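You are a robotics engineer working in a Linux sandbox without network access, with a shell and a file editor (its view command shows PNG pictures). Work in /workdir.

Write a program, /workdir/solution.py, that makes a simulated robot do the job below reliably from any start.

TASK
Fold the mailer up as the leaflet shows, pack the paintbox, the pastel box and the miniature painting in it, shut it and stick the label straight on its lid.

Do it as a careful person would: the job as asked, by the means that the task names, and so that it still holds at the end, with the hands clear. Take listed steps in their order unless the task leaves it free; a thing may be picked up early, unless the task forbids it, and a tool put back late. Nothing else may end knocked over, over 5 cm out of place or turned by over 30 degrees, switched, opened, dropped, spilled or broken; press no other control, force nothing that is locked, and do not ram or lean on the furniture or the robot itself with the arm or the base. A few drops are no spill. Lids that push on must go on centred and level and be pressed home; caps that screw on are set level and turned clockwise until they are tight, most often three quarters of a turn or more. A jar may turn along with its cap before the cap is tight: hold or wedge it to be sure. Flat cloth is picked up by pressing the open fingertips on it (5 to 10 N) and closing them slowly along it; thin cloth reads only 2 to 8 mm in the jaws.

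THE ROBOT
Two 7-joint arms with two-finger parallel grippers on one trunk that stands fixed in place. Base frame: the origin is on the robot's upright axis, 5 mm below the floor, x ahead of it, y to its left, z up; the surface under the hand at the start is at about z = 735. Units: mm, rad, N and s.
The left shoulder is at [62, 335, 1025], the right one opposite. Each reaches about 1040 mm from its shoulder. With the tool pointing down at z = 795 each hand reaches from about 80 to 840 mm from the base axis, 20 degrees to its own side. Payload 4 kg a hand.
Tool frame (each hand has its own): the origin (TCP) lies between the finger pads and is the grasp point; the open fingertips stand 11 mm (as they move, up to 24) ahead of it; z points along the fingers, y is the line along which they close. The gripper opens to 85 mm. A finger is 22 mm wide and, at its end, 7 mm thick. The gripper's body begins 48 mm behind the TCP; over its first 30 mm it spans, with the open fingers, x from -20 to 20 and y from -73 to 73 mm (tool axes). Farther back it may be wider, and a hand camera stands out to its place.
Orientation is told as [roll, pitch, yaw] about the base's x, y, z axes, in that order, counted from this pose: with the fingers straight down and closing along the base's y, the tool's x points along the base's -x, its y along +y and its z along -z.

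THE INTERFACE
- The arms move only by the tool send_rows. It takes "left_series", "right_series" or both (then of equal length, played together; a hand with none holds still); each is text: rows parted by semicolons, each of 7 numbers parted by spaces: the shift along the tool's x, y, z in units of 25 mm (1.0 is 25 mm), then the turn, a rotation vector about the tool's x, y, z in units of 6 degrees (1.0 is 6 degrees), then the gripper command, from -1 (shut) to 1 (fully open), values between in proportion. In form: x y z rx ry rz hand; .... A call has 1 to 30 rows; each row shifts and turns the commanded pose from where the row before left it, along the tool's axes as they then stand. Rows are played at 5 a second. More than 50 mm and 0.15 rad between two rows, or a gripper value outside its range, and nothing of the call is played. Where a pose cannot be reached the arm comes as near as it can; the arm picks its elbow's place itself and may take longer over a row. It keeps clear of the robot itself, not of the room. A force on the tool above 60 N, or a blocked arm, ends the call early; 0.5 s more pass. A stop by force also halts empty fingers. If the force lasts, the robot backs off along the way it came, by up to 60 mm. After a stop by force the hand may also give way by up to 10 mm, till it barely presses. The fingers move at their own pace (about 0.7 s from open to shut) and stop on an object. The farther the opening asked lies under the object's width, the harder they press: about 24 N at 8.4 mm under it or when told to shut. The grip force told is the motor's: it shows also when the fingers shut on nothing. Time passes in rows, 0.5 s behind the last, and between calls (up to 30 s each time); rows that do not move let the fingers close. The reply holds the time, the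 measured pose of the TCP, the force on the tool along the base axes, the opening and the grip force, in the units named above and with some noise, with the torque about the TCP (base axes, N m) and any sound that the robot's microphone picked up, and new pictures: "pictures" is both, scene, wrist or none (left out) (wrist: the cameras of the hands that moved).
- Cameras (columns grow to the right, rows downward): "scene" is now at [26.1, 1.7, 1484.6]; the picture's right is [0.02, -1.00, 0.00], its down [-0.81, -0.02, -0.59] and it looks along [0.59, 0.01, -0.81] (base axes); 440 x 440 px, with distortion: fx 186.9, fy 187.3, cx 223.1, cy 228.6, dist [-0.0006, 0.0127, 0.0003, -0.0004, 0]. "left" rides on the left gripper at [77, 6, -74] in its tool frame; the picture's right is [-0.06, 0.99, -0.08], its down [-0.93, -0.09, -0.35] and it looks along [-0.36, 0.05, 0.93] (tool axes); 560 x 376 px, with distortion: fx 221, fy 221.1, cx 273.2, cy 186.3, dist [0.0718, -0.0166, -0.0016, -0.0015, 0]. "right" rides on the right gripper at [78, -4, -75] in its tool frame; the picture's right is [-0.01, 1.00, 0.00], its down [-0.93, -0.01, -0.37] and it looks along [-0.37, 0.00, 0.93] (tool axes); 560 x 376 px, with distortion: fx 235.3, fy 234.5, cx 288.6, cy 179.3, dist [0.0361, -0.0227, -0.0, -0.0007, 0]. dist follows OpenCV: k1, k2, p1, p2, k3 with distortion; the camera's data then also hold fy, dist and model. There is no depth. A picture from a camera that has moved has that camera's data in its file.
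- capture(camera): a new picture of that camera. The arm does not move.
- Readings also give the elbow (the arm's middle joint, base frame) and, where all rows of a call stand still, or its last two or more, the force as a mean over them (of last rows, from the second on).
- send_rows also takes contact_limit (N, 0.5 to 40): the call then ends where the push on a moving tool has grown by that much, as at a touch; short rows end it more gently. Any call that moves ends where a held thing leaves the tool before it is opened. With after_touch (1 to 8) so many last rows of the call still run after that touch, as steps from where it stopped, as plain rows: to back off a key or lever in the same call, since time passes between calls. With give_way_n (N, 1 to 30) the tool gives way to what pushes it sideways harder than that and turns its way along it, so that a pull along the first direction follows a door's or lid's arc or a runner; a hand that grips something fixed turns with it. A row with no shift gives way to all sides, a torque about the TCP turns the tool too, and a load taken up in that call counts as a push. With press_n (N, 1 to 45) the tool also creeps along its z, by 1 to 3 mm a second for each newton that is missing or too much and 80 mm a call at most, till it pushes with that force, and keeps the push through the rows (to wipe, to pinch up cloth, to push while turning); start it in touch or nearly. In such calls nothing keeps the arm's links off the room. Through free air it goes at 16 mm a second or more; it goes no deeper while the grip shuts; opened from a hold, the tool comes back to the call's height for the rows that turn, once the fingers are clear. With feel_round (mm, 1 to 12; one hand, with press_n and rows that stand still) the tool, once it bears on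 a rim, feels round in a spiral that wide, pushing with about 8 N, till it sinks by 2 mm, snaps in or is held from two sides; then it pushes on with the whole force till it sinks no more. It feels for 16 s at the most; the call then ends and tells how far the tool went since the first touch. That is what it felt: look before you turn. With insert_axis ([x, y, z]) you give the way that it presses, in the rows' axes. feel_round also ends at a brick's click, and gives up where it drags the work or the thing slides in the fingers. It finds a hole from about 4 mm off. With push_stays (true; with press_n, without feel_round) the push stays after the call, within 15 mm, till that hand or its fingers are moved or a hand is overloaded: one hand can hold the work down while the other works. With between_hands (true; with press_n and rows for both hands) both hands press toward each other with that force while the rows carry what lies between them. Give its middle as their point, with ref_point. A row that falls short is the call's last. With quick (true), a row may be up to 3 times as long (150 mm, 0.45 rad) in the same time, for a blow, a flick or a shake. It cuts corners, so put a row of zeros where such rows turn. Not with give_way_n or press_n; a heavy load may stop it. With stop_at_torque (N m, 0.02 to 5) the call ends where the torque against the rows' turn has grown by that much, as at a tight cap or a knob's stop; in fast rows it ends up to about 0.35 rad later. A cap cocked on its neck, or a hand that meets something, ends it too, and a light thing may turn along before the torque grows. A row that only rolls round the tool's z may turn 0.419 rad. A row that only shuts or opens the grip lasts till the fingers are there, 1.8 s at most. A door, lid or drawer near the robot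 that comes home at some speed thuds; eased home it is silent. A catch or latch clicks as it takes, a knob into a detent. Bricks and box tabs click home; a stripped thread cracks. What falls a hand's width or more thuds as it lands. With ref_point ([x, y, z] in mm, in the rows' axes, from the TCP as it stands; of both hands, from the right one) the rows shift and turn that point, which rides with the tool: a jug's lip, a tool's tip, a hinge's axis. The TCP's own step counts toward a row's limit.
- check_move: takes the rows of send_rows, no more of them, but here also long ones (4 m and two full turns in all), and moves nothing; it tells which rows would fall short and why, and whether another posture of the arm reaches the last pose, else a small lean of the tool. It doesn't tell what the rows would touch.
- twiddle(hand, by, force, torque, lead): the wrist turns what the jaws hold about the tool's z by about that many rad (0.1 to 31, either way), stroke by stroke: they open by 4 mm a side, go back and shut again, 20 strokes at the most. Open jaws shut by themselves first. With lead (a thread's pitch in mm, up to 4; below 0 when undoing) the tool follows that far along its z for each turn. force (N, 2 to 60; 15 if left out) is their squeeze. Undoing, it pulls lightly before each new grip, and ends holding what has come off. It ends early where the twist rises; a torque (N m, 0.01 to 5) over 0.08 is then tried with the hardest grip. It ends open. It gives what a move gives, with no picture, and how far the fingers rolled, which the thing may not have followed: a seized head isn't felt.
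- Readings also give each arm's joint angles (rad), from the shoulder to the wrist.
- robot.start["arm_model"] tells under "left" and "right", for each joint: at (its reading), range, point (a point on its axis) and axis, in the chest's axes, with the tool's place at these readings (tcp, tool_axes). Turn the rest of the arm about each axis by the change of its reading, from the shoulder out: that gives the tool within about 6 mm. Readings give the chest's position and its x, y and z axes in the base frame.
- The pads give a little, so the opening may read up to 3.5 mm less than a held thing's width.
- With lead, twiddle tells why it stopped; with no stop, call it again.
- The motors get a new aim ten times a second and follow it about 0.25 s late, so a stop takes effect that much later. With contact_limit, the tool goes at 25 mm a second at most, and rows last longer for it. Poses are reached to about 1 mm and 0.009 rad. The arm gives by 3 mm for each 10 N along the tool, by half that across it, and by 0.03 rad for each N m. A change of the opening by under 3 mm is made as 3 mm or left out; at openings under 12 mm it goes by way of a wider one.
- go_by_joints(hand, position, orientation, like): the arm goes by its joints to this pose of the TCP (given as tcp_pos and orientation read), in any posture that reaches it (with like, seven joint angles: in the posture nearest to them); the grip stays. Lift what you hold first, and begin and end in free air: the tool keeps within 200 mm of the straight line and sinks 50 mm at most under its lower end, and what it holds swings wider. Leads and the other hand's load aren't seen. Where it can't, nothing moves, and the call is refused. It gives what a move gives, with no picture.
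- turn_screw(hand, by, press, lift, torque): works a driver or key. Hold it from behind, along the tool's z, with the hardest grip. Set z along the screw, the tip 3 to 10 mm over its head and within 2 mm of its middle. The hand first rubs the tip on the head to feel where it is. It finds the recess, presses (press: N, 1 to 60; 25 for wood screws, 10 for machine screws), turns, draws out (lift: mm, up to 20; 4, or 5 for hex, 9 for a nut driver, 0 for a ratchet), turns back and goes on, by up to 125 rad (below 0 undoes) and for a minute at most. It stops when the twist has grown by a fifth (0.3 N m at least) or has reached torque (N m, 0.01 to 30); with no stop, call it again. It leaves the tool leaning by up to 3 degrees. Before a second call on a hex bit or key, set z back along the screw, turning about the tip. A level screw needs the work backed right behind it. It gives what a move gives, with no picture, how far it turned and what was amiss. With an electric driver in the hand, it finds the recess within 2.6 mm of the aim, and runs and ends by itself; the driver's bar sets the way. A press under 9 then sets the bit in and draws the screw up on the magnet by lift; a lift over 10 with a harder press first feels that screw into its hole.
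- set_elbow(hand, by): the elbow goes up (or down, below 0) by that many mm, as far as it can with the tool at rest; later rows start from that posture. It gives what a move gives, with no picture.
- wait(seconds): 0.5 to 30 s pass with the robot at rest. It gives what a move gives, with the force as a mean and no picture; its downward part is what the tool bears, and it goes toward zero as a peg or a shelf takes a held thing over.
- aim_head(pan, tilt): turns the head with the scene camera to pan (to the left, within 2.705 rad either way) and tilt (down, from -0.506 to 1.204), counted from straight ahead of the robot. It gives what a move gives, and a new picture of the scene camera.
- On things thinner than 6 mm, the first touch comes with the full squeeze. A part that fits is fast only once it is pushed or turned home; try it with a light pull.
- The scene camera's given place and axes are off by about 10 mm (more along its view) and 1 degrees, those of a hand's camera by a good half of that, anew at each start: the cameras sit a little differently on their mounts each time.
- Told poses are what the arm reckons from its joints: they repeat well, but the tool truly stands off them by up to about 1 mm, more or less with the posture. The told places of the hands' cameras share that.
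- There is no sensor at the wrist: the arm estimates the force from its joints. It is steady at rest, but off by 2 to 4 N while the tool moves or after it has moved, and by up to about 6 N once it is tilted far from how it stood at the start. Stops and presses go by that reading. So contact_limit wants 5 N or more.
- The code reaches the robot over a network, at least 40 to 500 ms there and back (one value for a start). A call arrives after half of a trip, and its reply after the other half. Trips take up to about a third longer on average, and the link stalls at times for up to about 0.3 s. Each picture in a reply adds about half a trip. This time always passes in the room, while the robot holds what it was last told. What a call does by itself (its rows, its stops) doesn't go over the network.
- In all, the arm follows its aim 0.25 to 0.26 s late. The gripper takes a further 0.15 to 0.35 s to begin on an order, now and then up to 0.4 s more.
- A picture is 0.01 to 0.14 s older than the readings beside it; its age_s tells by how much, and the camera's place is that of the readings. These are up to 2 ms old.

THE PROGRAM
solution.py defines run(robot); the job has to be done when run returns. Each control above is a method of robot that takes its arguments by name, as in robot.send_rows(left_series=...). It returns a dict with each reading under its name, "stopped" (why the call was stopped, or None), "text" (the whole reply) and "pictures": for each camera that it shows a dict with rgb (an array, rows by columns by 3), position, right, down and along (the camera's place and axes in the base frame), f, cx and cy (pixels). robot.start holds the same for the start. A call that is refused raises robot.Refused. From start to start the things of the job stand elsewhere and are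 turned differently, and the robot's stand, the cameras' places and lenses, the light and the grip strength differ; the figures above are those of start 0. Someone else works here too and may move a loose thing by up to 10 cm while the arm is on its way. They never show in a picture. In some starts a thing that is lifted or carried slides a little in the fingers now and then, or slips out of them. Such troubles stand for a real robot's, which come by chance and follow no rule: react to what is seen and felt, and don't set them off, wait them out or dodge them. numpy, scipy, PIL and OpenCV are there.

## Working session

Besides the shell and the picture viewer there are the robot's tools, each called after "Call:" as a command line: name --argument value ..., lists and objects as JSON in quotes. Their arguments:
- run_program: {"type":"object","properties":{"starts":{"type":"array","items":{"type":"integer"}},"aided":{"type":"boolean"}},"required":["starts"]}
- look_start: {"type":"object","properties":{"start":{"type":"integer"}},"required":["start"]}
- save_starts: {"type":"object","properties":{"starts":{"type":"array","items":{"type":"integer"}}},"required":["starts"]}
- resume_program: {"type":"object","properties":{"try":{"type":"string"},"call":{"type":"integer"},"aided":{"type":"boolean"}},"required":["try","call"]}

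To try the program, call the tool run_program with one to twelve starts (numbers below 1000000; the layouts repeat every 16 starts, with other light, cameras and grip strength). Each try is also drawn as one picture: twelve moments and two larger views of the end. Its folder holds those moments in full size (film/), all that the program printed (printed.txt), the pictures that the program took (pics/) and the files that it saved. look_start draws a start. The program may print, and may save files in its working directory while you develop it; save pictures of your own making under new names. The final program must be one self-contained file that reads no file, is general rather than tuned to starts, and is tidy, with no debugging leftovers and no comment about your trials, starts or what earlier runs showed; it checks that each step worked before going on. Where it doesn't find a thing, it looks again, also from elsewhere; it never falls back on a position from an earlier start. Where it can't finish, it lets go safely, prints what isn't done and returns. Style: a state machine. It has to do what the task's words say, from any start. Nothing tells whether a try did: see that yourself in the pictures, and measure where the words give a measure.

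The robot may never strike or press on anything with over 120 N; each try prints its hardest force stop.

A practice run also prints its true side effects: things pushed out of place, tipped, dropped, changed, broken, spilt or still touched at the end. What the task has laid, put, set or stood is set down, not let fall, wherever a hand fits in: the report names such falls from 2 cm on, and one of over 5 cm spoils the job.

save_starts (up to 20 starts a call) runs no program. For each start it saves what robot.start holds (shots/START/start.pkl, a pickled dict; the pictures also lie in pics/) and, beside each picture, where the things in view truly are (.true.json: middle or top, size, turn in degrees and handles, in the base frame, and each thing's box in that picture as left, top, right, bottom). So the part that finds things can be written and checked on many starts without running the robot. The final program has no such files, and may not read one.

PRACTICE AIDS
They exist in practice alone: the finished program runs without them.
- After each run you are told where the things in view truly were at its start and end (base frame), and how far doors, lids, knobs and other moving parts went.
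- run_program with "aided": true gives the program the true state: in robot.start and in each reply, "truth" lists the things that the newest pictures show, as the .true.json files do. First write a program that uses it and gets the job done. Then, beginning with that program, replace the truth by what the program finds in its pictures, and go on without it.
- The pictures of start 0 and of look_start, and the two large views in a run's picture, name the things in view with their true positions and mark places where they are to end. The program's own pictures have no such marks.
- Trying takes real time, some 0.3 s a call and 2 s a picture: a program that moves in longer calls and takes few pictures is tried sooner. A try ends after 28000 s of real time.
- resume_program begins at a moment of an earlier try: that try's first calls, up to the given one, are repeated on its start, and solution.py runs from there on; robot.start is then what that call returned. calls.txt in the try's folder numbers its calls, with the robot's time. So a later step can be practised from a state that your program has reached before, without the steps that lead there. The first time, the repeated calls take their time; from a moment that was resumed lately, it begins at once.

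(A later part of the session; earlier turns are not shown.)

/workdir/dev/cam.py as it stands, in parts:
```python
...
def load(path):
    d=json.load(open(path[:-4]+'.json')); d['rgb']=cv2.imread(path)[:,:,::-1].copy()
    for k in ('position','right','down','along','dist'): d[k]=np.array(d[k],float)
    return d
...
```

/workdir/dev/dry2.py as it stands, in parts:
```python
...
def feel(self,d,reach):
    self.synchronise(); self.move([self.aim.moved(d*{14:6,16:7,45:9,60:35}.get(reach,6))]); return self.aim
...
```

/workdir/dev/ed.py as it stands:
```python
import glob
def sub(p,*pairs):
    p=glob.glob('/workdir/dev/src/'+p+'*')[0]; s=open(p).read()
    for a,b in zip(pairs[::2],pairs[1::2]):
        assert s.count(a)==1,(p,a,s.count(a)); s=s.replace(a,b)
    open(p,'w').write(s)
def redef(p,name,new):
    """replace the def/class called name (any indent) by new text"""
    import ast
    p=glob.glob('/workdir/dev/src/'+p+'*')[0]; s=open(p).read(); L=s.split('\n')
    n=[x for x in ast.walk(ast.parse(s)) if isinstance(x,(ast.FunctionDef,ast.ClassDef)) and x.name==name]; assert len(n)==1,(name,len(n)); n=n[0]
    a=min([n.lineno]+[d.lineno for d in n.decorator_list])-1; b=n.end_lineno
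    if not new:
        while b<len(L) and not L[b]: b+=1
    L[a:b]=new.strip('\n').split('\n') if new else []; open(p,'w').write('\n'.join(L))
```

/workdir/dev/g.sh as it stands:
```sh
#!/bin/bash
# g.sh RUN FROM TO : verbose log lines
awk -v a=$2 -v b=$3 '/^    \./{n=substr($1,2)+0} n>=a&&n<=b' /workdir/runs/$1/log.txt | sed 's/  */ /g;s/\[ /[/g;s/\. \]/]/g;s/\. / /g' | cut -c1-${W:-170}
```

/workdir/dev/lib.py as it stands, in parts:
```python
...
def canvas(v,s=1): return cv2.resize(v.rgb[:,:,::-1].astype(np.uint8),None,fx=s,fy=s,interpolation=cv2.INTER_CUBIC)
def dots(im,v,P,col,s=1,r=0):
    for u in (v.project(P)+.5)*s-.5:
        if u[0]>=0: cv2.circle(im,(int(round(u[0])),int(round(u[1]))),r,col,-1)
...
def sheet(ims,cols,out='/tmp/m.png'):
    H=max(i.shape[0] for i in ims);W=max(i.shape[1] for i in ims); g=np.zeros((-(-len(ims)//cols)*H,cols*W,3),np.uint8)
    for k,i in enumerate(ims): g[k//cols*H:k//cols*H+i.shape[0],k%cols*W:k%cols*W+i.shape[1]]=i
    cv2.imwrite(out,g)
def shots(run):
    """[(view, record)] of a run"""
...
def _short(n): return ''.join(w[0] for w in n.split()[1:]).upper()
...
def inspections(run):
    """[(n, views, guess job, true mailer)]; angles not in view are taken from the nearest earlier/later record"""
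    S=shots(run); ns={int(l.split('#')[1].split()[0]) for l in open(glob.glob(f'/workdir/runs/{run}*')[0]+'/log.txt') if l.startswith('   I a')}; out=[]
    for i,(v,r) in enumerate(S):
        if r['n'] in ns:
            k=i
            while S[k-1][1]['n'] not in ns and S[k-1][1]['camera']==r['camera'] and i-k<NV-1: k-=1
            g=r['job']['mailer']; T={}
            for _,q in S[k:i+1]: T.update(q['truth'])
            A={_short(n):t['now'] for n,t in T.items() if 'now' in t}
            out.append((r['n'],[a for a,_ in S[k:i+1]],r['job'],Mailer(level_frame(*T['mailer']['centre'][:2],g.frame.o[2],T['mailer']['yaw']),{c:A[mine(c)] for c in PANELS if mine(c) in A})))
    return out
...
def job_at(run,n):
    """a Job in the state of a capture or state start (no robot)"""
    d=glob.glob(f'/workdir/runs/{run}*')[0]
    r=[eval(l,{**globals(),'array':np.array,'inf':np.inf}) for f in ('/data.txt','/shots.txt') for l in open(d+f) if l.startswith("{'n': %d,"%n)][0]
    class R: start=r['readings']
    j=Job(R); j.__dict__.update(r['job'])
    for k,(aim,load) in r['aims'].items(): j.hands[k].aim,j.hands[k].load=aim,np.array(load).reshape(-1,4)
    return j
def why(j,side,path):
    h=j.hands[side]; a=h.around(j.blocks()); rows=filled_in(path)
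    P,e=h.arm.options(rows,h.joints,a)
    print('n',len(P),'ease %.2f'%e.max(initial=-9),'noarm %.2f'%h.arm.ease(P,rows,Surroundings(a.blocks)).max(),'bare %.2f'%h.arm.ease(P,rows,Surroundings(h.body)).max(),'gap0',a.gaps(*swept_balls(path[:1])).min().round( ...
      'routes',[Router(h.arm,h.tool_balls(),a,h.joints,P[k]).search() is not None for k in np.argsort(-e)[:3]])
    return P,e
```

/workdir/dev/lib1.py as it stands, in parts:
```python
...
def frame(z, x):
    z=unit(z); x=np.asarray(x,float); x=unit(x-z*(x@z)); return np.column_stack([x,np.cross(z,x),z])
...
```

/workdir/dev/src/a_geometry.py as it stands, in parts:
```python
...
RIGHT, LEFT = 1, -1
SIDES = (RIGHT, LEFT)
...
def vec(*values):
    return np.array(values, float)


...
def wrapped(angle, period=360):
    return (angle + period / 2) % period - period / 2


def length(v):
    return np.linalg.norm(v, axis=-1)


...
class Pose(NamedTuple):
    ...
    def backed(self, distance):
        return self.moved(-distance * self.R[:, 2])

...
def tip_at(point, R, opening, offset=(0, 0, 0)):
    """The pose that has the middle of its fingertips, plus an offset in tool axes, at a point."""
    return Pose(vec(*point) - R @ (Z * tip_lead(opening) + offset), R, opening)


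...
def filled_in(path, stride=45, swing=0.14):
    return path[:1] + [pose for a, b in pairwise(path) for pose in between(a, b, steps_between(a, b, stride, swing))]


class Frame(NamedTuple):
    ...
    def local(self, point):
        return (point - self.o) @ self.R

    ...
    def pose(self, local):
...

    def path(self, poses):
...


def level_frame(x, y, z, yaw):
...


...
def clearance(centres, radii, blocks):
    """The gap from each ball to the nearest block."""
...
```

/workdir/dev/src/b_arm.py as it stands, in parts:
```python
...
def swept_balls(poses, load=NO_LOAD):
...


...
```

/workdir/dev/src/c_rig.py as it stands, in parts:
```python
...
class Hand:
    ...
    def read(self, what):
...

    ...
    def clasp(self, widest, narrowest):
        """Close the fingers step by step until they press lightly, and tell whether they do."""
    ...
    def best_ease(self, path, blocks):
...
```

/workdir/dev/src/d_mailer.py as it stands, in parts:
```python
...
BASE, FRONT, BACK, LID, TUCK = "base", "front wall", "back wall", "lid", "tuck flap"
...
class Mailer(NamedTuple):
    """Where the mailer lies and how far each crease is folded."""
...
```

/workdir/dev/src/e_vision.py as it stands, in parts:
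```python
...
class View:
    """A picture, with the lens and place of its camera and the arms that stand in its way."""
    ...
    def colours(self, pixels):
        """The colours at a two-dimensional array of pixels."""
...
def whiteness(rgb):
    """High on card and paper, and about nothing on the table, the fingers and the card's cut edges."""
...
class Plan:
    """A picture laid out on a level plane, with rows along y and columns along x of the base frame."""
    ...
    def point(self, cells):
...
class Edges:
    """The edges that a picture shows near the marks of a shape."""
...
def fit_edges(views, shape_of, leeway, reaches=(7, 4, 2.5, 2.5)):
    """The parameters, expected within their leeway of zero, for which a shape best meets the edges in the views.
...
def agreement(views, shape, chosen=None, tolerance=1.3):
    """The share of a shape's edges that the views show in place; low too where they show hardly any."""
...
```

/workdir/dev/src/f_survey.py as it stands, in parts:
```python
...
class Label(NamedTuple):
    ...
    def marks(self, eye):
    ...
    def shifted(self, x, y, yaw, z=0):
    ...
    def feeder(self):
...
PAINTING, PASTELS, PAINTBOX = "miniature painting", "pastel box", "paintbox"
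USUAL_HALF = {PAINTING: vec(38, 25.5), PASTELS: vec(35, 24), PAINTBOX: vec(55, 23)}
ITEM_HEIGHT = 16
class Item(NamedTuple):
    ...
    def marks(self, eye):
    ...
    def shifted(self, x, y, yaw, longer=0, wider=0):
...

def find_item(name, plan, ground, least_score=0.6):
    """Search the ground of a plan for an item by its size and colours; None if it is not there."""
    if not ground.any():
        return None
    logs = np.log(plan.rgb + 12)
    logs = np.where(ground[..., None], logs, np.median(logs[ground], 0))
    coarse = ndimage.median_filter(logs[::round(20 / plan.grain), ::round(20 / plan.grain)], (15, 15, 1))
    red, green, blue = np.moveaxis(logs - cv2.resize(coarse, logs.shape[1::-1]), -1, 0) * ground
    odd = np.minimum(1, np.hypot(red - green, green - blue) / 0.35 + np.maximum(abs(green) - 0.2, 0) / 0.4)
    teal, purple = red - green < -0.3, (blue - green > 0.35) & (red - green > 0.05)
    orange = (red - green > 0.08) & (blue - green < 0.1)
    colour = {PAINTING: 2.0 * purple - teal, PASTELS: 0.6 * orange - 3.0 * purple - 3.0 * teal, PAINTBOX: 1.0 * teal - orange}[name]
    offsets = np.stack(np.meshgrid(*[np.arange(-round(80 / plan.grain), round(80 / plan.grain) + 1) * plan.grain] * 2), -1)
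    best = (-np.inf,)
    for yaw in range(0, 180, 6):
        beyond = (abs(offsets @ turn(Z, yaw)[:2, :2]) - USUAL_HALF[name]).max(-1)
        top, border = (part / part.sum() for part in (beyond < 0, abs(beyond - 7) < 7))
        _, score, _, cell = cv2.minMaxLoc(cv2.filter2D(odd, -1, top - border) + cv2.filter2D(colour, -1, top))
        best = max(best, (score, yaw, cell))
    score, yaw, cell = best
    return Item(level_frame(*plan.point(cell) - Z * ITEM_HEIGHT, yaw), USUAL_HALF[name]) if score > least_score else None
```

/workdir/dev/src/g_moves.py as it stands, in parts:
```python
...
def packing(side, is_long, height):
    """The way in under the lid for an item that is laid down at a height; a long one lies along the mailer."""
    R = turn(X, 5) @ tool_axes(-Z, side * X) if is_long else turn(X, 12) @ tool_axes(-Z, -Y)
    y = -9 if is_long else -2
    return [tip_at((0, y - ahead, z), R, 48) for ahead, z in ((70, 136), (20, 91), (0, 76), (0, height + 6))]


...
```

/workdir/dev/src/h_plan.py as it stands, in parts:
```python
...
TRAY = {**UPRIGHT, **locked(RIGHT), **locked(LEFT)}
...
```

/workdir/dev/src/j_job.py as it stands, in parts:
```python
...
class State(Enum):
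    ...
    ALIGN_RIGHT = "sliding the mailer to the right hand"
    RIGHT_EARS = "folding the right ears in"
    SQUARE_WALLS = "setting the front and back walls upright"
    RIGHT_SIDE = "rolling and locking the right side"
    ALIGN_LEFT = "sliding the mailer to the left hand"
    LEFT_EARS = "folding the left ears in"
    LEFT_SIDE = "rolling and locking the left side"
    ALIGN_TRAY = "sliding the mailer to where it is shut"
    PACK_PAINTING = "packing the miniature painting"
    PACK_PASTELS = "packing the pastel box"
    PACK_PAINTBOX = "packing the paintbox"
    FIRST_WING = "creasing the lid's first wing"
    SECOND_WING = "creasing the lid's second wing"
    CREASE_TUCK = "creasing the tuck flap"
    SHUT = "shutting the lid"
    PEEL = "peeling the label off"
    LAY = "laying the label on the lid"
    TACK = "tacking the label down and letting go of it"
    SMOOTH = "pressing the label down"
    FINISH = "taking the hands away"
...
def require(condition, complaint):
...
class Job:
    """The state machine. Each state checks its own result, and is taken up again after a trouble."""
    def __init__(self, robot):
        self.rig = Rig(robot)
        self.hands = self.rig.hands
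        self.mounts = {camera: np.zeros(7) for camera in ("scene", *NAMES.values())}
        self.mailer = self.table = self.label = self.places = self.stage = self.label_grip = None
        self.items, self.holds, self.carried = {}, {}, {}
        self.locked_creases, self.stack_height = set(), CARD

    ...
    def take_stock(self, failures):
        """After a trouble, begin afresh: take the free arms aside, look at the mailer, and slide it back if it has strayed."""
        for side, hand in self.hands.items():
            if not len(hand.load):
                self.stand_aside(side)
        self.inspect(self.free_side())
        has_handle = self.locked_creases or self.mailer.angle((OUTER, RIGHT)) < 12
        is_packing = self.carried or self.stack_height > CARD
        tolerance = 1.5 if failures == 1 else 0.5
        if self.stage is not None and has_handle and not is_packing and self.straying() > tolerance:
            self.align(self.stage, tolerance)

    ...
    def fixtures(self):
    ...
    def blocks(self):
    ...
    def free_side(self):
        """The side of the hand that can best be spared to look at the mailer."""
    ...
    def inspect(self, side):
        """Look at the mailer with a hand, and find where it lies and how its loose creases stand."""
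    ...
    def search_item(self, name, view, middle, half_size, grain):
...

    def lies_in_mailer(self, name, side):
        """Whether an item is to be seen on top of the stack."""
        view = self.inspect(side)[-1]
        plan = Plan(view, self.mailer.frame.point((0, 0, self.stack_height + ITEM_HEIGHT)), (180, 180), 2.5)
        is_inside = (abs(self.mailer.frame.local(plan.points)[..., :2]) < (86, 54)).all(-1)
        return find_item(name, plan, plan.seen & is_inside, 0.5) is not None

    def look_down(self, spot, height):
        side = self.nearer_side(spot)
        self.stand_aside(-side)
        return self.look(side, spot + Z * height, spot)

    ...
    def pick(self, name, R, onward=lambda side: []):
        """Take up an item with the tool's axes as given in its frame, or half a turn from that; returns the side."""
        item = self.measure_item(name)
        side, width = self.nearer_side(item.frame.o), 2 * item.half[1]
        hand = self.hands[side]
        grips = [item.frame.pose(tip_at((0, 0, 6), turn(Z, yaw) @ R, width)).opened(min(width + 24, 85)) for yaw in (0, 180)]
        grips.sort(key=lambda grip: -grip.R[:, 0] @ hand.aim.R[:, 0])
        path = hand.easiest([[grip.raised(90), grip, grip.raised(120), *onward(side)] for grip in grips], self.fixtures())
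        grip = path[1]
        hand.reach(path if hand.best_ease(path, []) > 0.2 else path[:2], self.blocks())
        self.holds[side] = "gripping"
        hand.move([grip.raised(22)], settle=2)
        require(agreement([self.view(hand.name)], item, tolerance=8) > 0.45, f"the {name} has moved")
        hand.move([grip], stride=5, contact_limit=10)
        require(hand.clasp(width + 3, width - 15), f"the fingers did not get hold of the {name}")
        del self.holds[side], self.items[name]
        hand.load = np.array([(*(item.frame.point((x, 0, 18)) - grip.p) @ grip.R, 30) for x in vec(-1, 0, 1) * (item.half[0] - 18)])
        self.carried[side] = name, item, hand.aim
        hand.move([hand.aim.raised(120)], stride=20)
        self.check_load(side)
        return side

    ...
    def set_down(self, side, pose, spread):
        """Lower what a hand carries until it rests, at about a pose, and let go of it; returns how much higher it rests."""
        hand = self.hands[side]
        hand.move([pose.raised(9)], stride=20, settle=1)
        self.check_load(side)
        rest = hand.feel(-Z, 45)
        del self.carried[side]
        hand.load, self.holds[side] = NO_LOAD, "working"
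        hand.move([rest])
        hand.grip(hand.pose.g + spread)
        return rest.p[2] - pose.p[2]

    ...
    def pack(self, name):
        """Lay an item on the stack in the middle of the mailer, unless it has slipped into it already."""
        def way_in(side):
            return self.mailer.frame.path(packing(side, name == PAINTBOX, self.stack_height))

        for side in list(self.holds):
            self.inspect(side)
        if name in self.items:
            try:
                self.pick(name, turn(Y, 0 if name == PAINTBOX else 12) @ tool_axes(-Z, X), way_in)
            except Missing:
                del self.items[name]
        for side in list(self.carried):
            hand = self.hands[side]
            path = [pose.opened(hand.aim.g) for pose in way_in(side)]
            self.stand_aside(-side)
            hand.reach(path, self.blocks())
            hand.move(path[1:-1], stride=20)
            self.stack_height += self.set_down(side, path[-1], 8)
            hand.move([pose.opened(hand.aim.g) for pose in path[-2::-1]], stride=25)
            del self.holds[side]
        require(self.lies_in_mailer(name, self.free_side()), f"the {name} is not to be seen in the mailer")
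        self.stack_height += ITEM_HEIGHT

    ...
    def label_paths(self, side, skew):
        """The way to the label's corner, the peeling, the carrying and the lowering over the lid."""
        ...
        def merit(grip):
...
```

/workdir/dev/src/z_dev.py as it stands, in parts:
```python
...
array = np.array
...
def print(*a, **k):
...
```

```bash
cd /workdir && cat dev/src/e_vision.py
```

```text
# ---------------------------------------------------------------- cameras and edges

class View:
    """A picture, with the lens and place of its camera and the arms that stand in its way."""

    def __init__(self, picture, mount, arm_centres, arm_radii):
        self.rgb = np.asarray(picture["rgb"], np.float32)
        self.smooth = cv2.GaussianBlur(self.rgb, (0, 0), 0.6)
        axes = np.column_stack([picture[name] for name in ("right", "down", "along")])
        self.told = Frame(vec(*picture["position"]), Rotation.from_matrix(axes).as_matrix())
        self.told_focal = vec(picture["f"], picture.get("fy", picture["f"]))
        self.middle = vec(picture["cx"], picture["cy"])
        self.distortion = picture.get("dist", np.zeros(5))
        self.arms = arm_centres, arm_radii
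        self.play = np.zeros(3)
        self.mount(mount)

    def mount(self, error):
        """Allow for how the camera differs from its data: a shift and a turn in its own axes, and per cent of focal length."""
        self.frame = self.told.times(Frame(error[:3], Rotation.from_rotvec(error[3:6], degrees=True).as_matrix()))
        self.focal = self.told_focal * (1 + error[6] / 100)
        self.eye = self.frame.o

    def project(self, points):
        local = self.frame.local(points) @ (np.eye(3) + np.cross(np.eye(3), np.radians(self.play)))
        x, y = np.moveaxis(np.clip(local[..., :2] / np.maximum(local[..., 2:], 1), -1.6, 1.6), -1, 0)
        k1, k2, p1, p2, k3 = self.distortion
        r = x * x + y * y
        gain = 1 + r * (k1 + r * (k2 + r * k3))
        pixels = np.stack([x * gain + 2 * p1 * x * y + p2 * (r + 2 * x * x), y * gain + p1 * (r + 2 * y * y) + 2 * p2 * x * y], -1)
        return np.where(r[..., None] < 2.5, pixels * self.focal + self.middle, -1000)

    def shows(self, points):
        pixels = self.project(points)
        seen = ((pixels > 3) & (pixels < vec(*self.rgb.shape[1::-1]) - 4)).all(-1)
        rays, ranges = unit(points - self.eye), length(points - self.eye)
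        for centre, radius in zip(self.arms[0] - self.eye, self.arms[1] + 3):
            if length(centre) > radius + 12:
                along = rays @ centre
                seen &= (along < 0) | (along > ranges) | (centre @ centre - along ** 2 > radius ** 2)
        return seen

    def colours(self, pixels):
        """The colours at a two-dimensional array of pixels."""
        if not pixels.size:
            return np.zeros((*pixels.shape[:-1], 3))
        return cv2.remap(self.smooth, pixels.astype(np.float32), None, cv2.INTER_LINEAR, borderMode=cv2.BORDER_REPLICATE)

    def across(self, points, normals, tangents):
        """The pixels of edge points, and the directions in the picture that lead out over the edge."""
        pixels = self.project(points)
        ways = unit((self.project(points + tangents) - pixels)[:, ::-1] * (1, -1) + 1e-9)
        return pixels, ways * np.sign(((self.project(points + normals) - pixels) * ways).sum(1, keepdims=True))

    def nearest_edges(self, pixels, ways, reach, of_white):
        """How far along each way white ends, or else the ground's colour begins, and whether that is clear."""
        offsets = np.arange(-reach - 1, reach + 1.1, 0.5)
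        lines = pixels[:, None] + ways[:, None] * offsets[:, None]
        profile = sum(self.colours(lines + ways[:, None, ::-1] * (aside, -aside)) for aside in (-1, 0, 1)) / 3
        if of_white or not len(profile):
            profile = whiteness(profile)
        else:
            ratios = np.log((profile + 12) / (np.median(profile[:, -1], 0) + 12))
            profile = 30 * np.tanh(length(ratios - 0.7 * ratios.mean(-1, keepdims=True)) / 0.3) ** 2
        steps, least = profile[:, :-3] - profile[:, 3:], np.maximum(5, 0.11 * profile.max(1))
        offsets = offsets[:-3] + 0.75
        best = 1 + (steps * np.exp(-0.7 * (offsets / reach) ** 2))[:, 1:-1].argmax(1)
        before, peak, after = (steps[np.arange(len(steps)), best + k] for k in (-1, 0, 1))
        is_edge = (peak >= np.maximum(before, after)) & (peak > least)
        return offsets[best] + 0.25 * (after - before) / np.maximum(2 * peak - before - after, 1e-6), is_edge


def whiteness(rgb):
    """High on card and paper, and about nothing on the table, the fingers and the card's cut edges."""
    return rgb[..., 2] - 0.4 * rgb[..., 0]


class Plan:
    """A picture laid out on a level plane, with rows along y and columns along x of the base frame."""

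    def __init__(self, view, middle, half_size, grain):
        self.grain, self.corner = grain, middle - vec(*half_size, 0)
        self.points = self.point(np.stack(np.meshgrid(*(np.arange(2 * half / grain) for half in half_size)), -1))
        self.rgb = cv2.remap(view.rgb, view.project(self.points).astype(np.float32), None, cv2.INTER_LINEAR)
        self.seen = view.shows(self.points)

    def point(self, cells):
        return self.corner + np.asarray(cells, float) @ np.eye(3)[:2] * self.grain

    def cells(self, points):
        return ((points - self.corner)[..., :2] / self.grain).round().astype(np.int32)

    def cover(self, outlines):
        mask = np.zeros(self.seen.shape, np.uint8)
        for outline in outlines:
            cv2.fillConvexPoly(mask, cv2.convexHull(self.cells(outline)), 1)
        return mask > 0


def cast(points, eye, height):
    """Where points seem to lie on a level plane; those above the eye seem to lie far out."""
    return eye + (points - eye) * (height - eye[2]) / np.minimum(points[..., 2:] - eye[2], -10)


class Edges:
    """The edges that a picture shows near the marks of a shape."""

    def __init__(self, view, shape, reach):
        marks = shape.marks(view.eye)
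        self.view = view
        self.sought = np.flatnonzero(shape.telling(view.eye) & view.shows(marks[0]))
        pixels, ways = view.across(*(part[self.sought] for part in marks))
        offsets, is_edge = view.nearest_edges(pixels, ways, reach, shape.is_white)
        self.found, self.ways = self.sought[is_edge], ways[is_edge]
        self.pixels = (pixels + ways * offsets[:, None])[is_edge]

    def misses(self, shape):
        return ((self.view.project(shape.marks(self.view.eye)[0][self.found]) - self.pixels) * self.ways).sum(1)


def fit_edges(views, shape_of, leeway, reaches=(7, 4, 2.5, 2.5)):
    """The parameters, expected within their leeway of zero, for which a shape best meets the edges in the views.
    Each view may also turn a little, by the play in the arm's joints."""
    def arranged(values):
        for view, play in zip(views, values[len(leeway):].reshape(-1, 3)):
            view.play = play.copy()
        return shape_of(values[:len(leeway)])

    def residuals(values, edges, tolerance):
        shape = arranged(values)
        misses = np.concatenate([seen.misses(shape) for seen in edges])
        return np.append(np.sign(misses) * np.sqrt(np.log1p((misses / tolerance) ** 2)), values / scale)

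    scale = np.append(leeway, [0.08] * 3 * len(views))
    values = np.zeros(len(scale))
    for reach in reaches:
        shape = arranged(values)
        edges = [Edges(view, shape, reach) for view in views]
        values = least_squares(residuals, values, x_scale=scale, max_nfev=12, xtol=1e-3, ftol=1e-4, args=(edges, reach / 4)).x
    arranged(values)
    return values[:len(leeway)]


def tally(views, shape, tolerance, chosen=None):
    """How many of a shape's marks the views should show as edges, and how many of them they show in place."""
    sought = met = 0
    for edges in (Edges(view, shape, tolerance + 1.2) for view in views):
        sought += len(edges.sought) if chosen is None else chosen[edges.sought].sum()
        met += ((abs(edges.misses(shape)) < tolerance) & (chosen is None or chosen[edges.found])).sum()
    return sought, met


def agreement(views, shape, chosen=None, tolerance=1.3):
    """The share of a shape's edges that the views show in place; low too where they show hardly any."""
    sought, met = tally(views, shape, tolerance, chosen)
    return met / (sought + 3)


def evidence(views, tolerance, shape):
    sought, met = tally(views, shape, tolerance)
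    return met - 0.4 * sought
```

```bash
cd /workdir && cat > /tmp/t1.py <<'E'
exec(open('/workdir/dev/lib.py').read())
import re
ims=[]
for run in sorted(glob.glob('/workdir/runs/06[56]_*')):
    run=run.split('/')[-1]
    log=open(f'/workdir/runs/{run}/log.txt').read().split('\n')
    S=shots(run); out=[]
    for v,r in S:
        j=r['job']
        if r['camera']=='scene' or not j['items']: continue
        side=LEFT if r['camera']=='left' else RIGHT
        if j['holds'].get(side)!='gripping': continue
        h=r['rig'].hands[side]
        name=min(j['items'],key=lambda n:length(j['items'][n].frame.o-h.pose.tip)); it=j['items'][name]
        T=r['truth'].get(name); e=it.frame.local(vec(*T['centre'])) if T else vec(99,99,99)
        a=agreement([v],it,tolerance=8); out.append('%s %.2f e%.0f'%(name[:3],a,length(e[:2])))
        if a<0.62 and length(e[:2])<8 and len(ims)<6:
            im=canvas(v,1); P=it.marks(v.eye)[0]; ed=Edges(v,it,9.2); dots(im,v,P[ed.sought],(0,0,255),1,2); dots(im,v,P[ed.found],(0,255,0),1,2); ims.append(im)
    print(run,out)
sheet(ims,2)
E
python3 /tmp/t1.py
```

```text
065_start72 ['min 0.90 e2', 'pas 0.90 e1', 'pai 0.72 e0', 'min 0.67 e1']
065_start73 ['min 0.93 e1', 'pas 0.92 e0', 'pai 0.77 e1', 'min 0.78 e0', 'min 0.88 e1']
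065_start74 ['min 0.95 e1', 'pai 0.93 e2']
065_start76 ['min 0.90 e2', 'pas 0.77 e3', 'pas 0.77 e1', 'pas 0.77 e1', 'pai 0.90 e1', 'min 0.88 e0']
065_start77 ['min 0.84 e1', 'pas 0.69 e2', 'pai 0.89 e1', 'min 0.93 e1']
065_start78 ['min 0.90 e1', 'pas 0.87 e0', 'pai 0.96 e1', 'min 0.93 e1']
065_start79 ['min 0.93 e2', 'min 0.90 e2', 'min 0.94 e3', 'pas 0.89 e2', 'pai 0.95 e2', 'min 0.81 e2', 'min 0.90 e2', 'min 0.93 e2', 'min 0.92 e3', 'min 0.87 e3']
065_start81 ['min 0.86 e0', 'pas 0.87 e0', 'pai 0.92 e1', 'min 0.93 e0', 'min 0.87 e0']
065_start82 ['min 0.88 e0', 'pas 0.83 e1', 'pai 0.78 e1', 'min 0.80 e0']
065_start83 ['min 0.00 e101', 'min 0.83 e1', 'pas 0.88 e0', 'pai 0.92 e1', 'min 0.88 e2']
065_start85 ['pas 0.82 e1']
065_start86 ['min 0.73 e1', 'pas 0.78 e1', 'pai 0.92 e1', 'min 0.94 e1']
066_start100 ['min 0.93 e1', 'pai 0.90 e0', 'min 0.81 e1', 'pas 0.63 e2', 'pai 0.63 e1']
066_start101 ['pas 0.77 e1', 'min 0.92 e1', 'pas 0.72 e1', 'pai 0.78 e1', 'pai 0.86 e1']
066_start102 ['min 0.67 e1', 'pas 0.81 e1', 'pas 0.84 e1', 'pai 0.86 e1', 'min 0.92 e0', 'pas 0.90 e1', 'pai 0.73 e0']
066_start87 ['min 0.82 e1', 'pas 0.88 e0', 'pai 0.83 e1', 'pai 0.89 e1', 'min 0.86 e1', 'pas 0.72 e1', 'pai 0.67 e1', 'pai 0.69 e1']
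066_start88 ['min 0.93 e1', 'pas 0.88 e1', 'pai 0.73 e1', 'min 0.69 e1', 'min 0.88 e554', 'pai 0.88 e1', 'pai 0.78 e0']
066_start90 ['min 0.87 e1', 'pai 0.93 e1', 'min 0.81 e1', 'pas 0.92 e1', 'pai 0.78 e1']
066_start91 ['min 0.90 e1', 'pas 0.00 e74', 'pas 0.87 e1', 'pai 0.86 e0', 'min 0.90 e1', 'pas 0.76 e1', 'pai 0.83 e1']
066_start93 ['min 0.76 e1', 'pas 0.86 e1', 'pai 0.92 e0', 'min 0.83 e1', 'pas 0.66 e1', 'pai 0.93 e0']
066_start94 ['min 0.92 e0', 'min 0.95 e0', 'pas 0.65 e1', 'pai 0.88 e1', 'min 0.72 e1', 'pas 0.87 e1', 'pai 0.83 e1']
066_start96 ['min 0.83 e2', 'pas 0.86 e1', 'pai 0.87 e1', 'min 0.82 e2', 'pas 0.58 e3', 'pai 0.71 e3']
066_start98 ['min 0.86 e1', 'pas 0.36 e2', 'pas 0.46 e4', 'pai 0.93 e1', 'min 0.71 e1', 'pas 0.28 e5', 'pas 0.22 e5', 'pas 0.40 e0', 'pas 0.45 e1', 'pas 0.41 e0', 'pas 0.54 e0', 'pai 0.87 e1']
066_start99 ['min 0.88 e1', 'pai 0.84 e0', 'pai 0.89 e0', 'min 0.86 e1', 'pas 0.66 e0', 'pai 0.82 e1', 'pai 0.83 e0']
```

View /tmp/m.png

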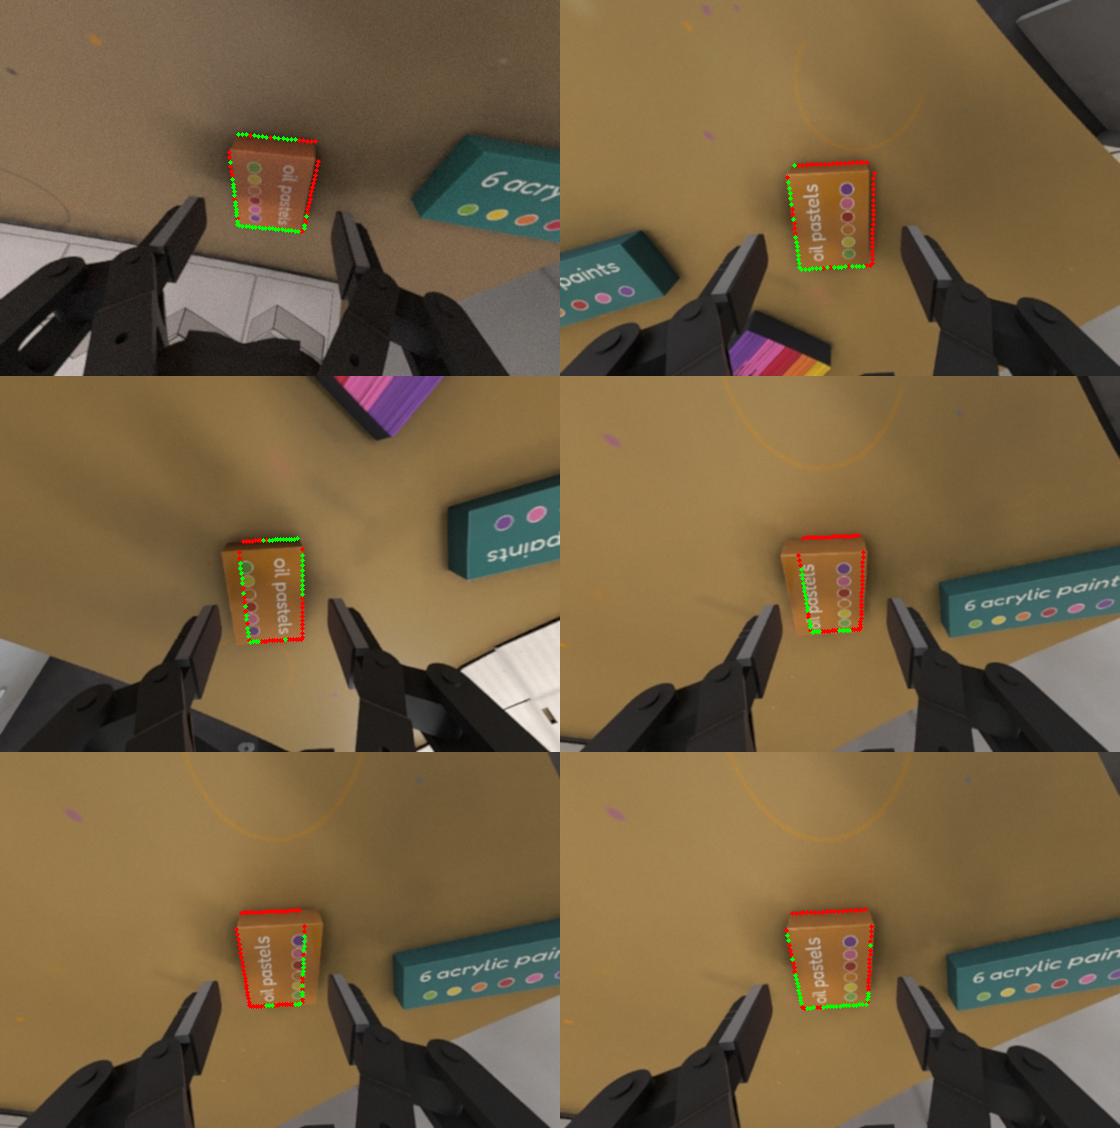

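```bash
cd /workdir && cat > /tmp/t2.py <<'E'
exec(open('/workdir/dev/lib.py').read())
M=[];C=[];B=[]
for run in sorted(glob.glob('/workdir/runs/06[3456]_*')):
    run=run.split('/')[-1]
    try: S=shots(run)
    except Exception as e: print(run,e); continue
    for k,(v,r) in enumerate(S):
        j=r['job']
        if r['camera']=='scene' or not j['items']: continue
        side=LEFT if r['camera']=='left' else RIGHT
        if j['holds'].get(side)!='gripping': continue
        h=r['rig'].hands[side]
        name=min(j['items'],key=lambda n:length(j['items'][n].frame.o-h.pose.tip))
        v0,r0=S[k-1]
        if name in r0['truth']: M.append((run,name,v0,r0['job']['items'][name],r0['truth'][name],v,r['truth'].get(name),r0['job']['mailer'],r0['job']['table']))
pickle.dump(M,open('/tmp/M.pkl','wb')); print(len(M))
E
python3 /tmp/t2.py
cat > /tmp/t3.py <<'E'
exec(open('/workdir/dev/lib.py').read())
M=pickle.load(open('/tmp/M.pkl','rb'))
import os
if os.path.exists('/tmp/G.pkl'): G=pickle.load(open('/tmp/G.pkl','rb'))
else:
    G=[]
    for run,name,v0,it,T,v,T2,m,tb in M:
        class J: mailer=m; table=tb
        G.append(Job.search_item(J,name,v0,it.frame.o,(180,180),2.5))
    pickle.dump(G,open('/tmp/G.pkl','wb'))
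def make(k,lo,hi,wide,pc):
    def ne(self,pixels,ways,reach,of_white):
        offsets = np.arange(-reach - 1, reach + 1.1, 0.5)
        lines = pixels[:, None] + ways[:, None] * offsets[:, None]
        profile = sum(self.colours(lines + ways[:, None, ::-1] * (aside, -aside)) for aside in (-1, 0, 1)) / 3
        if not len(profile): profile=whiteness(profile)
        else:
            ratios = np.log((profile + 12) / (np.median(profile[:, -1], 0) + 12))
            d=length(ratios - 0.7 * ratios.mean(-1, keepdims=True))
            profile = wide * np.tanh(d / np.clip(k*np.percentile(d[:,0],pc),lo,hi)) ** 2
        steps, least = profile[:, :-3] - profile[:, 3:], np.maximum(5, 0.11 * profile.max(1))
        offsets = offsets[:-3] + 0.75
        best = 1 + (steps * np.exp(-0.7 * (offsets / reach) ** 2))[:, 1:-1].argmax(1)
        before, peak, after = (steps[np.arange(len(steps)), best + k] for k in (-1, 0, 1))
        is_edge = (peak >= np.maximum(before, after)) & (peak > least)
        return offsets[best] + 0.25 * (after - before) / np.maximum(2 * peak - before - after, 1e-6), is_edge
    return ne
for cfg in eval(sys.argv[1]):
    if cfg: View.nearest_edges=make(*cfg)
    R=[];mv=[];sh=[]
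    for (run,name,v0,it,T,v,T2,m,tb),g in zip(M,G):
        if g is None or length((g.frame.o-vec(*T['centre']))[:2])>30: continue
        f=g.shifted(*fit_edges([v0], lambda values: g.shifted(*values), vec(8, 8, 5, 4, 3), (14, 7, 4)))
        e=f.frame.local(vec(*T['centre'])); w=2*f.half[1]-sorted(T['size'])[1]
        a=agreement([v],f,tolerance=8)
        if T2 and length(vec(*T2['centre'])-T['centre'])<3:
            R.append((abs(e[1]),w,abs(wrapped(T['yaw']-f.frame.yaw,180)),a,name==PASTELS,int(run.split('start')[1])))
            sh.append([agreement([v],f.shifted(*s),tolerance=8) for s in ((0,15,0),(0,-15,0),(25,0,0),(20,20,0),(0,60,0))])
        else: mv.append(a)
    R=np.array(R); P=R[R[:,4]>0]
    print(cfg,len(R),'y max %.1f'%R[:,0].max(),'w',np.sort(R[:,1])[[0,1,2,3,-2,-1]],'yaw %.1f'%R[:,2].max(),'agree',(np.sort(R[:,3])[:5]*100).round(),'moved',np.round(mv,2)*100,'shift',(np.max(sh,0)*100).round())
E
python3 /tmp/t3.py "[None,(0.8,0.1,0.3,30,50),(0.6,0.1,0.3,30,50),(1.0,0.12,0.3,30,35),(0.7,0.12,0.3,40,50)]"
```

```text
137
None 134 y max 4.8 w [-12.3 -10.7 -10.2  -3.5   2.5   2.7] yaw 1.0 agree [22. 28. 36. 40. 41.] moved [0. 0.] shift [54. 55. 53. 28. 22.]
(0.8, 0.1, 0.3, 30, 50) 134 y max 5.2 w [-9.9 -3.5 -1.7 -1.7  2.5  2.6] yaw 1.0 agree [54. 55. 58. 58. 61.] moved [0. 1.] shift [55. 56. 53. 31. 18.]
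(0.6, 0.1, 0.3, 30, 50) 134 y max 5.2 w [-9.7 -3.5 -1.7 -1.6  4.6  4.9] yaw 1.0 agree [59. 59. 60. 61. 63.] moved [0. 1.] shift [53. 54. 58. 30. 18.]
(1.0, 0.12, 0.3, 30, 35) 134 y max 5.2 w [-10.   -3.5  -1.9  -1.8   2.5   2.5] yaw 1.0 agree [51. 53. 55. 59. 59.] moved [0. 1.] shift [55. 56. 53. 30. 22.]
(0.7, 0.12, 0.3, 40, 50) 134 y max 5.3 w [-10.1  -3.5  -1.6  -1.6   3.8   4.4] yaw 0.9 agree [64. 64. 66. 69. 69.] moved [0. 1.] shift [56. 57. 57. 30. 25.]
```

```bash
cd /workdir && python3 - <<'E'
exec(open('dev/ed.py').read())
sub('e',"""            profile = 30 * np.tanh(length(ratios - 0.7 * ratios.mean(-1, keepdims=True)) / 0.3) ** 2
""","""            contrast = length(ratios - 0.7 * ratios.mean(-1, keepdims=True))
            profile = 35 * np.tanh(contrast / np.clip(0.8 * np.median(contrast[:, 0]), 0.1, 0.3)) ** 2
""")
sub('j','item, tolerance=8) > 0.45','item, tolerance=8) > 0.4','hand.clasp(width + 3, width - 15)','hand.clasp(width + 9, width - 15)')
E
cat > /tmp/t4.py <<'E'
exec(open('/workdir/dev/lib.py').read())
D=[]
for run in sorted(glob.glob('/workdir/runs/066_*')):
    run=run.split('/')[-1]
    st=[(int(l.split('#')[1].split()[0]),l.split()[1]) for l in open(f'/workdir/runs/{run}/log.txt') if l.startswith('==')]
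    a=min(n for n,s in st if s=='PACK_PAINTING'); b=min(n for n,s in st if s=='FIRST_WING')
    S={r['n']:r for v,r in shots(run)}; seen={}
    for n,views,j,m in inspections(run):
        if a<n<=b:
            T=S[n]['truth']; inside=tuple(k for k in USUAL_HALF if k in T and length(m.frame.local(vec(*T[k]['centre'])))<70)
            seen.setdefault(inside,(run,n,inside,views,j['mailer']._replace(frame=m.frame),j['stack_height']))
    D+=seen.values()
pickle.dump(D,open('/tmp/D.pkl','wb')); print(len(D))
ims=[]
for run,n,inside,views,m,h in D:
    if len(inside)==3:
        plan=Plan(views[-1], m.frame.point((0,0,h+16)),(180,180),2.5); im=plan.rgb[::-1,::-1,::-1].swapaxes(0,1).astype(np.uint8)
        ims.append(cv2.putText(cv2.resize(im[30:-30,15:-15],None,fx=2,fy=2),run[9:]+' h%.0f'%h,(5,15),0,.5,(0,0,255)))
sheet(ims,4)
E
python3 /tmp/t4.py
```

```text
Traceback (most recent call last):
  File "/tmp/t4.py", line 8, in <module>
    for n,views,j,m in inspections(run):
                       ~~~~~~~~~~~^^^^^
  File "<string>", line 50, in inspections
KeyError: 'mailer'
```

View /tmp/m.png

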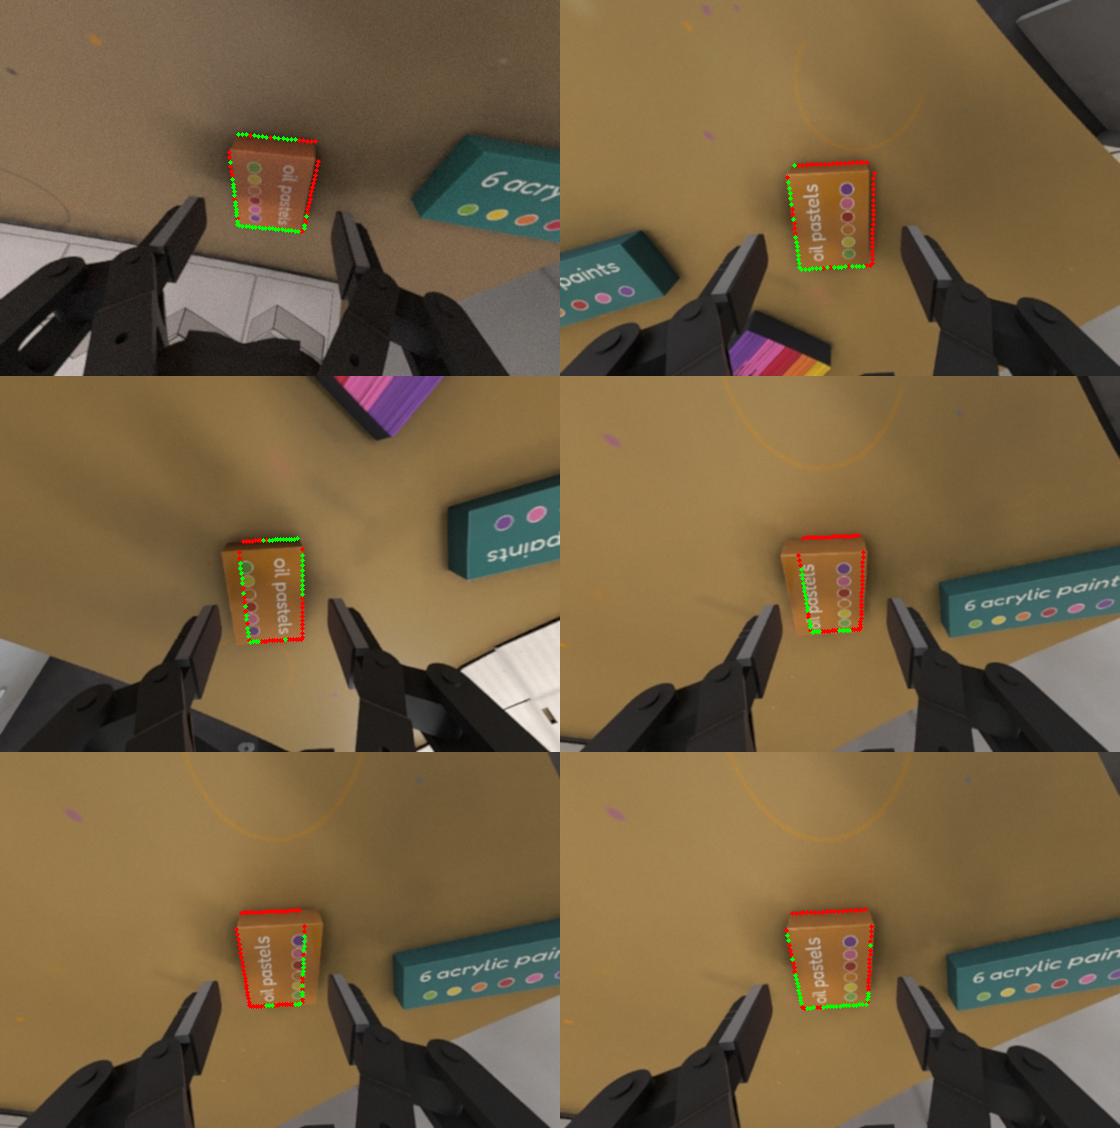

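```bash
cd /workdir && python3 - <<'E'
s=open('dev/lib.py').read()
s=s.replace("""            A={_short(n):t['now']""","""            T.setdefault('mailer',dict(centre=g.frame.o,yaw=g.frame.yaw))
            A={_short(n):t['now']""")
open('dev/lib.py','w').write(s)
E
python3 /tmp/t4.py
```

```text
47
```

View /tmp/m.png

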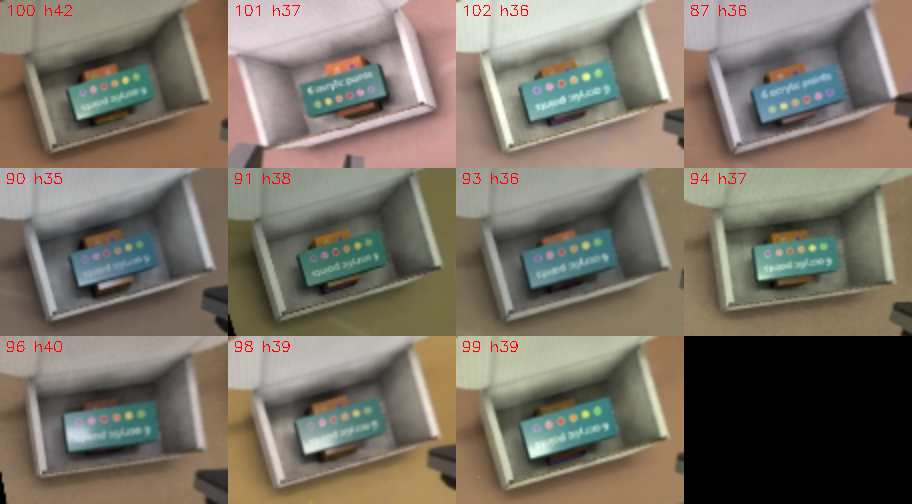

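```bash
cd /workdir && sed -i 's/R.setdefault(name,\[\]).append(find_item(PAINTING,plan,ground))/R.setdefault(name,[]).append(find_item(PAINTING,plan,ground) or np.nan)/; s/np.sort(v)\[\[/np.sort(np.array(v)[np.isfinite(v)])[[/' /tmp/t5.py && python3 /tmp/t5.py | tail -6
```

```text
2.0 * purple - teal paintbox [-36. -34. -34.  26.  30.  34.]
2.0 * purple - teal miniature painting [123. 124. 138. 189. 190. 190.]
2.0 * purple - teal pastel box [50. 51. 52. 87. 88. 90.]
2.5 * purple - teal - 0.8 * orange paintbox [-36. -35. -34.  26.  30.  34.]
2.5 * purple - teal - 0.8 * orange miniature painting [105. 107. 128. 204. 205. 205.]
2.5 * purple - teal - 0.8 * orange pastel box [ 2.  7.  8. 56. 58. 72.]
```

```bash
cd /workdir && python3 - <<'E'
exec(open('dev/ed.py').read())
sub('f',"PAINTING: 2.0 * purple - teal,","PAINTING: 2.5 * purple - teal - orange,",
"def find_item(name, plan, ground, least_score=0.6):","def find_item(name, plan, ground):","if score > least_score else None\n",'''if score > 0.6 else None


def shows_in_mailer(name, view, mailer):
    """Whether enough of an item's colour is to be seen between the mailer's walls."""
    plan = Plan(view, mailer.frame.point((0, 0, 65)), (120, 120), 2)
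    logs = np.log(plan.rgb[(abs(mailer.frame.local(plan.points)[..., :2]) < (84, 50)).all(-1)] + 12)
    red, green, blue = (logs - np.median(logs, 0)).T
    is_coloured, least_share = {PAINTING: ((blue - green > 0.2) & (red - green > 0.05), 0.03),
                                PASTELS: ((red - green > 0.15) & (blue - green < -0.1), 0.07),
                                PAINTBOX: (red - green < -0.2, 0.03)}[name]
    return is_coloured.mean() > least_share
''')
s=open('dev/src/j_job.py').read()
a=s.index('    def lies_in_mailer'); b=s.index('    def look_down'); open('dev/src/j_job.py','w').write(s[:a]+s[b:])
sub('j',"""            except Missing:
                del self.items[name]
""","""            except Missing:
                require(shows_in_mailer(name, self.inspect(self.free_side())[-1], self.mailer), f"the {name} is nowhere to be seen")
                del self.items[name]
                self.stack_height += ITEM_HEIGHT
""","""        require(self.lies_in_mailer(name, self.free_side()), f"the {name} is not to be seen in the mailer")
""","""        self.inspect(self.free_side())
""","hand.feel(-Z, 45)","hand.feel(-Z, 65)")
sub('g',"""    return [tip_at((0, y - ahead, z), R, 48) for ahead, z in ((70, 136), (20, 91), (0, 76), (0, height + 6))]""",
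"""    return [tip_at((side * aside, y - ahead, z), R, 48) for aside, ahead, z in ((200, 24, 110), (110, 20, 91), (0, 20, 91), (0, 0, 76), (0, 0, height + 6))]""")
E
cat > /tmp/t6.py <<'E'
exec(open('/workdir/dev/lib.py').read())
for side in (LEFT,):
  for long in (0,1):
    m=Mailer(level_frame(0,0,0,0),{**TRAY,BACK:89,LID:1})
    P=filled_in(packing(side,long,3 if not long else 35),10,.1); c,r=swept_balls(P)
    print(long,clearance(c,r,m.blocks()).min(1).round())
S=shots('066_start91'); n=[r['n'] for v,r in S if r['n']>911][:4]; print(n)
j=job_at('066_start91',926)
print(j.label.frame.o,j.label.frame.yaw,j.mailer.frame.o,j.mailer.frame.yaw)
for g in product(SIDES,(60,75,45,30)):
    ps=j.label_paths(*g); path=sum(ps,[]); h=j.hands[g[0]]
    print(g,'%.2f %.2f %.2f'%(h.merit(path,j.table.fixtures()),clearance(*swept_balls(path[:2]), j.mailer.blocks()).min() / 30,clearance(*swept_balls([path[-1].backed(40)]), j.label.feeder()[:1]).min() / 30),'%.2f %.2f'%(h.best_ease(ps[0]+ps[1],[]),h.best_ease(ps[2][1:]+ps[3],[])),end=' ')
    try: why(j,g[0],path)
    except Exception as e: print(e)
E
python3 /tmp/t6.py; dev/g.sh 066_start91 911 920; grep -n "def label_laying" -A16 dev/src/g_moves.py
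```

```text
0 [77. 70. 61. 53. 45. 37. 30. 25. 21. 19. 19. 24. 24. 19. 17. 17. 20. 26. 32. 32. 32. 32. 35. 31. 25. 25. 25. 25. 25. 24. 14.  5.]
1 [53. 46. 40. 34. 30. 27. 25. 24. 23. 22. 17. 16. 16. 16. 17. 17. 17. 17. 17. 17. 17. 17. 14.  8.  1.  1.  1.  1.  1.]
[916, 919, 923, 926]
[ 259.5 -491.7  815.9] 70.82045689978959 [506.9  92.6 739.6] -72.23528351377193
(1, 60) -0.34 5.77 4.05 0.67 1.00 n 36 ease -0.33 noarm -0.33 bare -0.33 gap0 7.0 now 149.0 routes [True, True, True]
(1, 75) -0.68 2.91 6.08 0.74 0.99 n 43 ease -0.70 noarm -0.70 bare -0.70 gap0 7.0 now 149.0 routes [True, True, True]
(1, 45) -0.40 8.98 3.96 0.27 0.66 n 17 ease -0.46 noarm -0.46 bare -0.46 gap0 7.0 now 149.0 routes [True, True, True]
(1, 30) -9.00 12.11 5.00 -9.00 0.15 zero-size array to reduction operation maximum which has no identity
(-1, 60) -9.00 18.13 17.69 -9.00 -9.00 zero-size array to reduction operation maximum which has no identity
(-1, 75) -9.00 18.19 19.20 -9.00 0.16 zero-size array to reduction operation maximum which has no identity
(-1, 45) -9.00 18.06 16.14 -9.00 -9.00 zero-size array to reduction operation maximum which has no identity
(-1, 30) -9.00 17.56 14.67 -9.00 -9.00 zero-size array to reduction operation maximum which has no identity
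 .912 t1926 g stand_aside:1713 l[-424.5 20.1 219.6] F[-2 1 2] g80.7 s0.60
 .913 t1929 g stand_aside:1713 l[-653.1 -145.8 307.5] F[0 0 1] g80.7 s0.71
 .914 t1931 s reach:1689 r[559.7 -452.4 188.4] F[2 3 -3] g27.5 s0.51
 .915 t1932 w look:1760
 .917 t1935 s reach:1689 r[490.2 -375.1 222.1] F[1 2 0] g27.5 s0.68
 .918 t1936 w look:1760
!! Trouble while peeling the label off: the right arm has no free way to where it is needed
 .920 t1941 g stand_aside:1713 r[624.8 -553.2 297] F[2 2 -2] g27.5 s0.70
```

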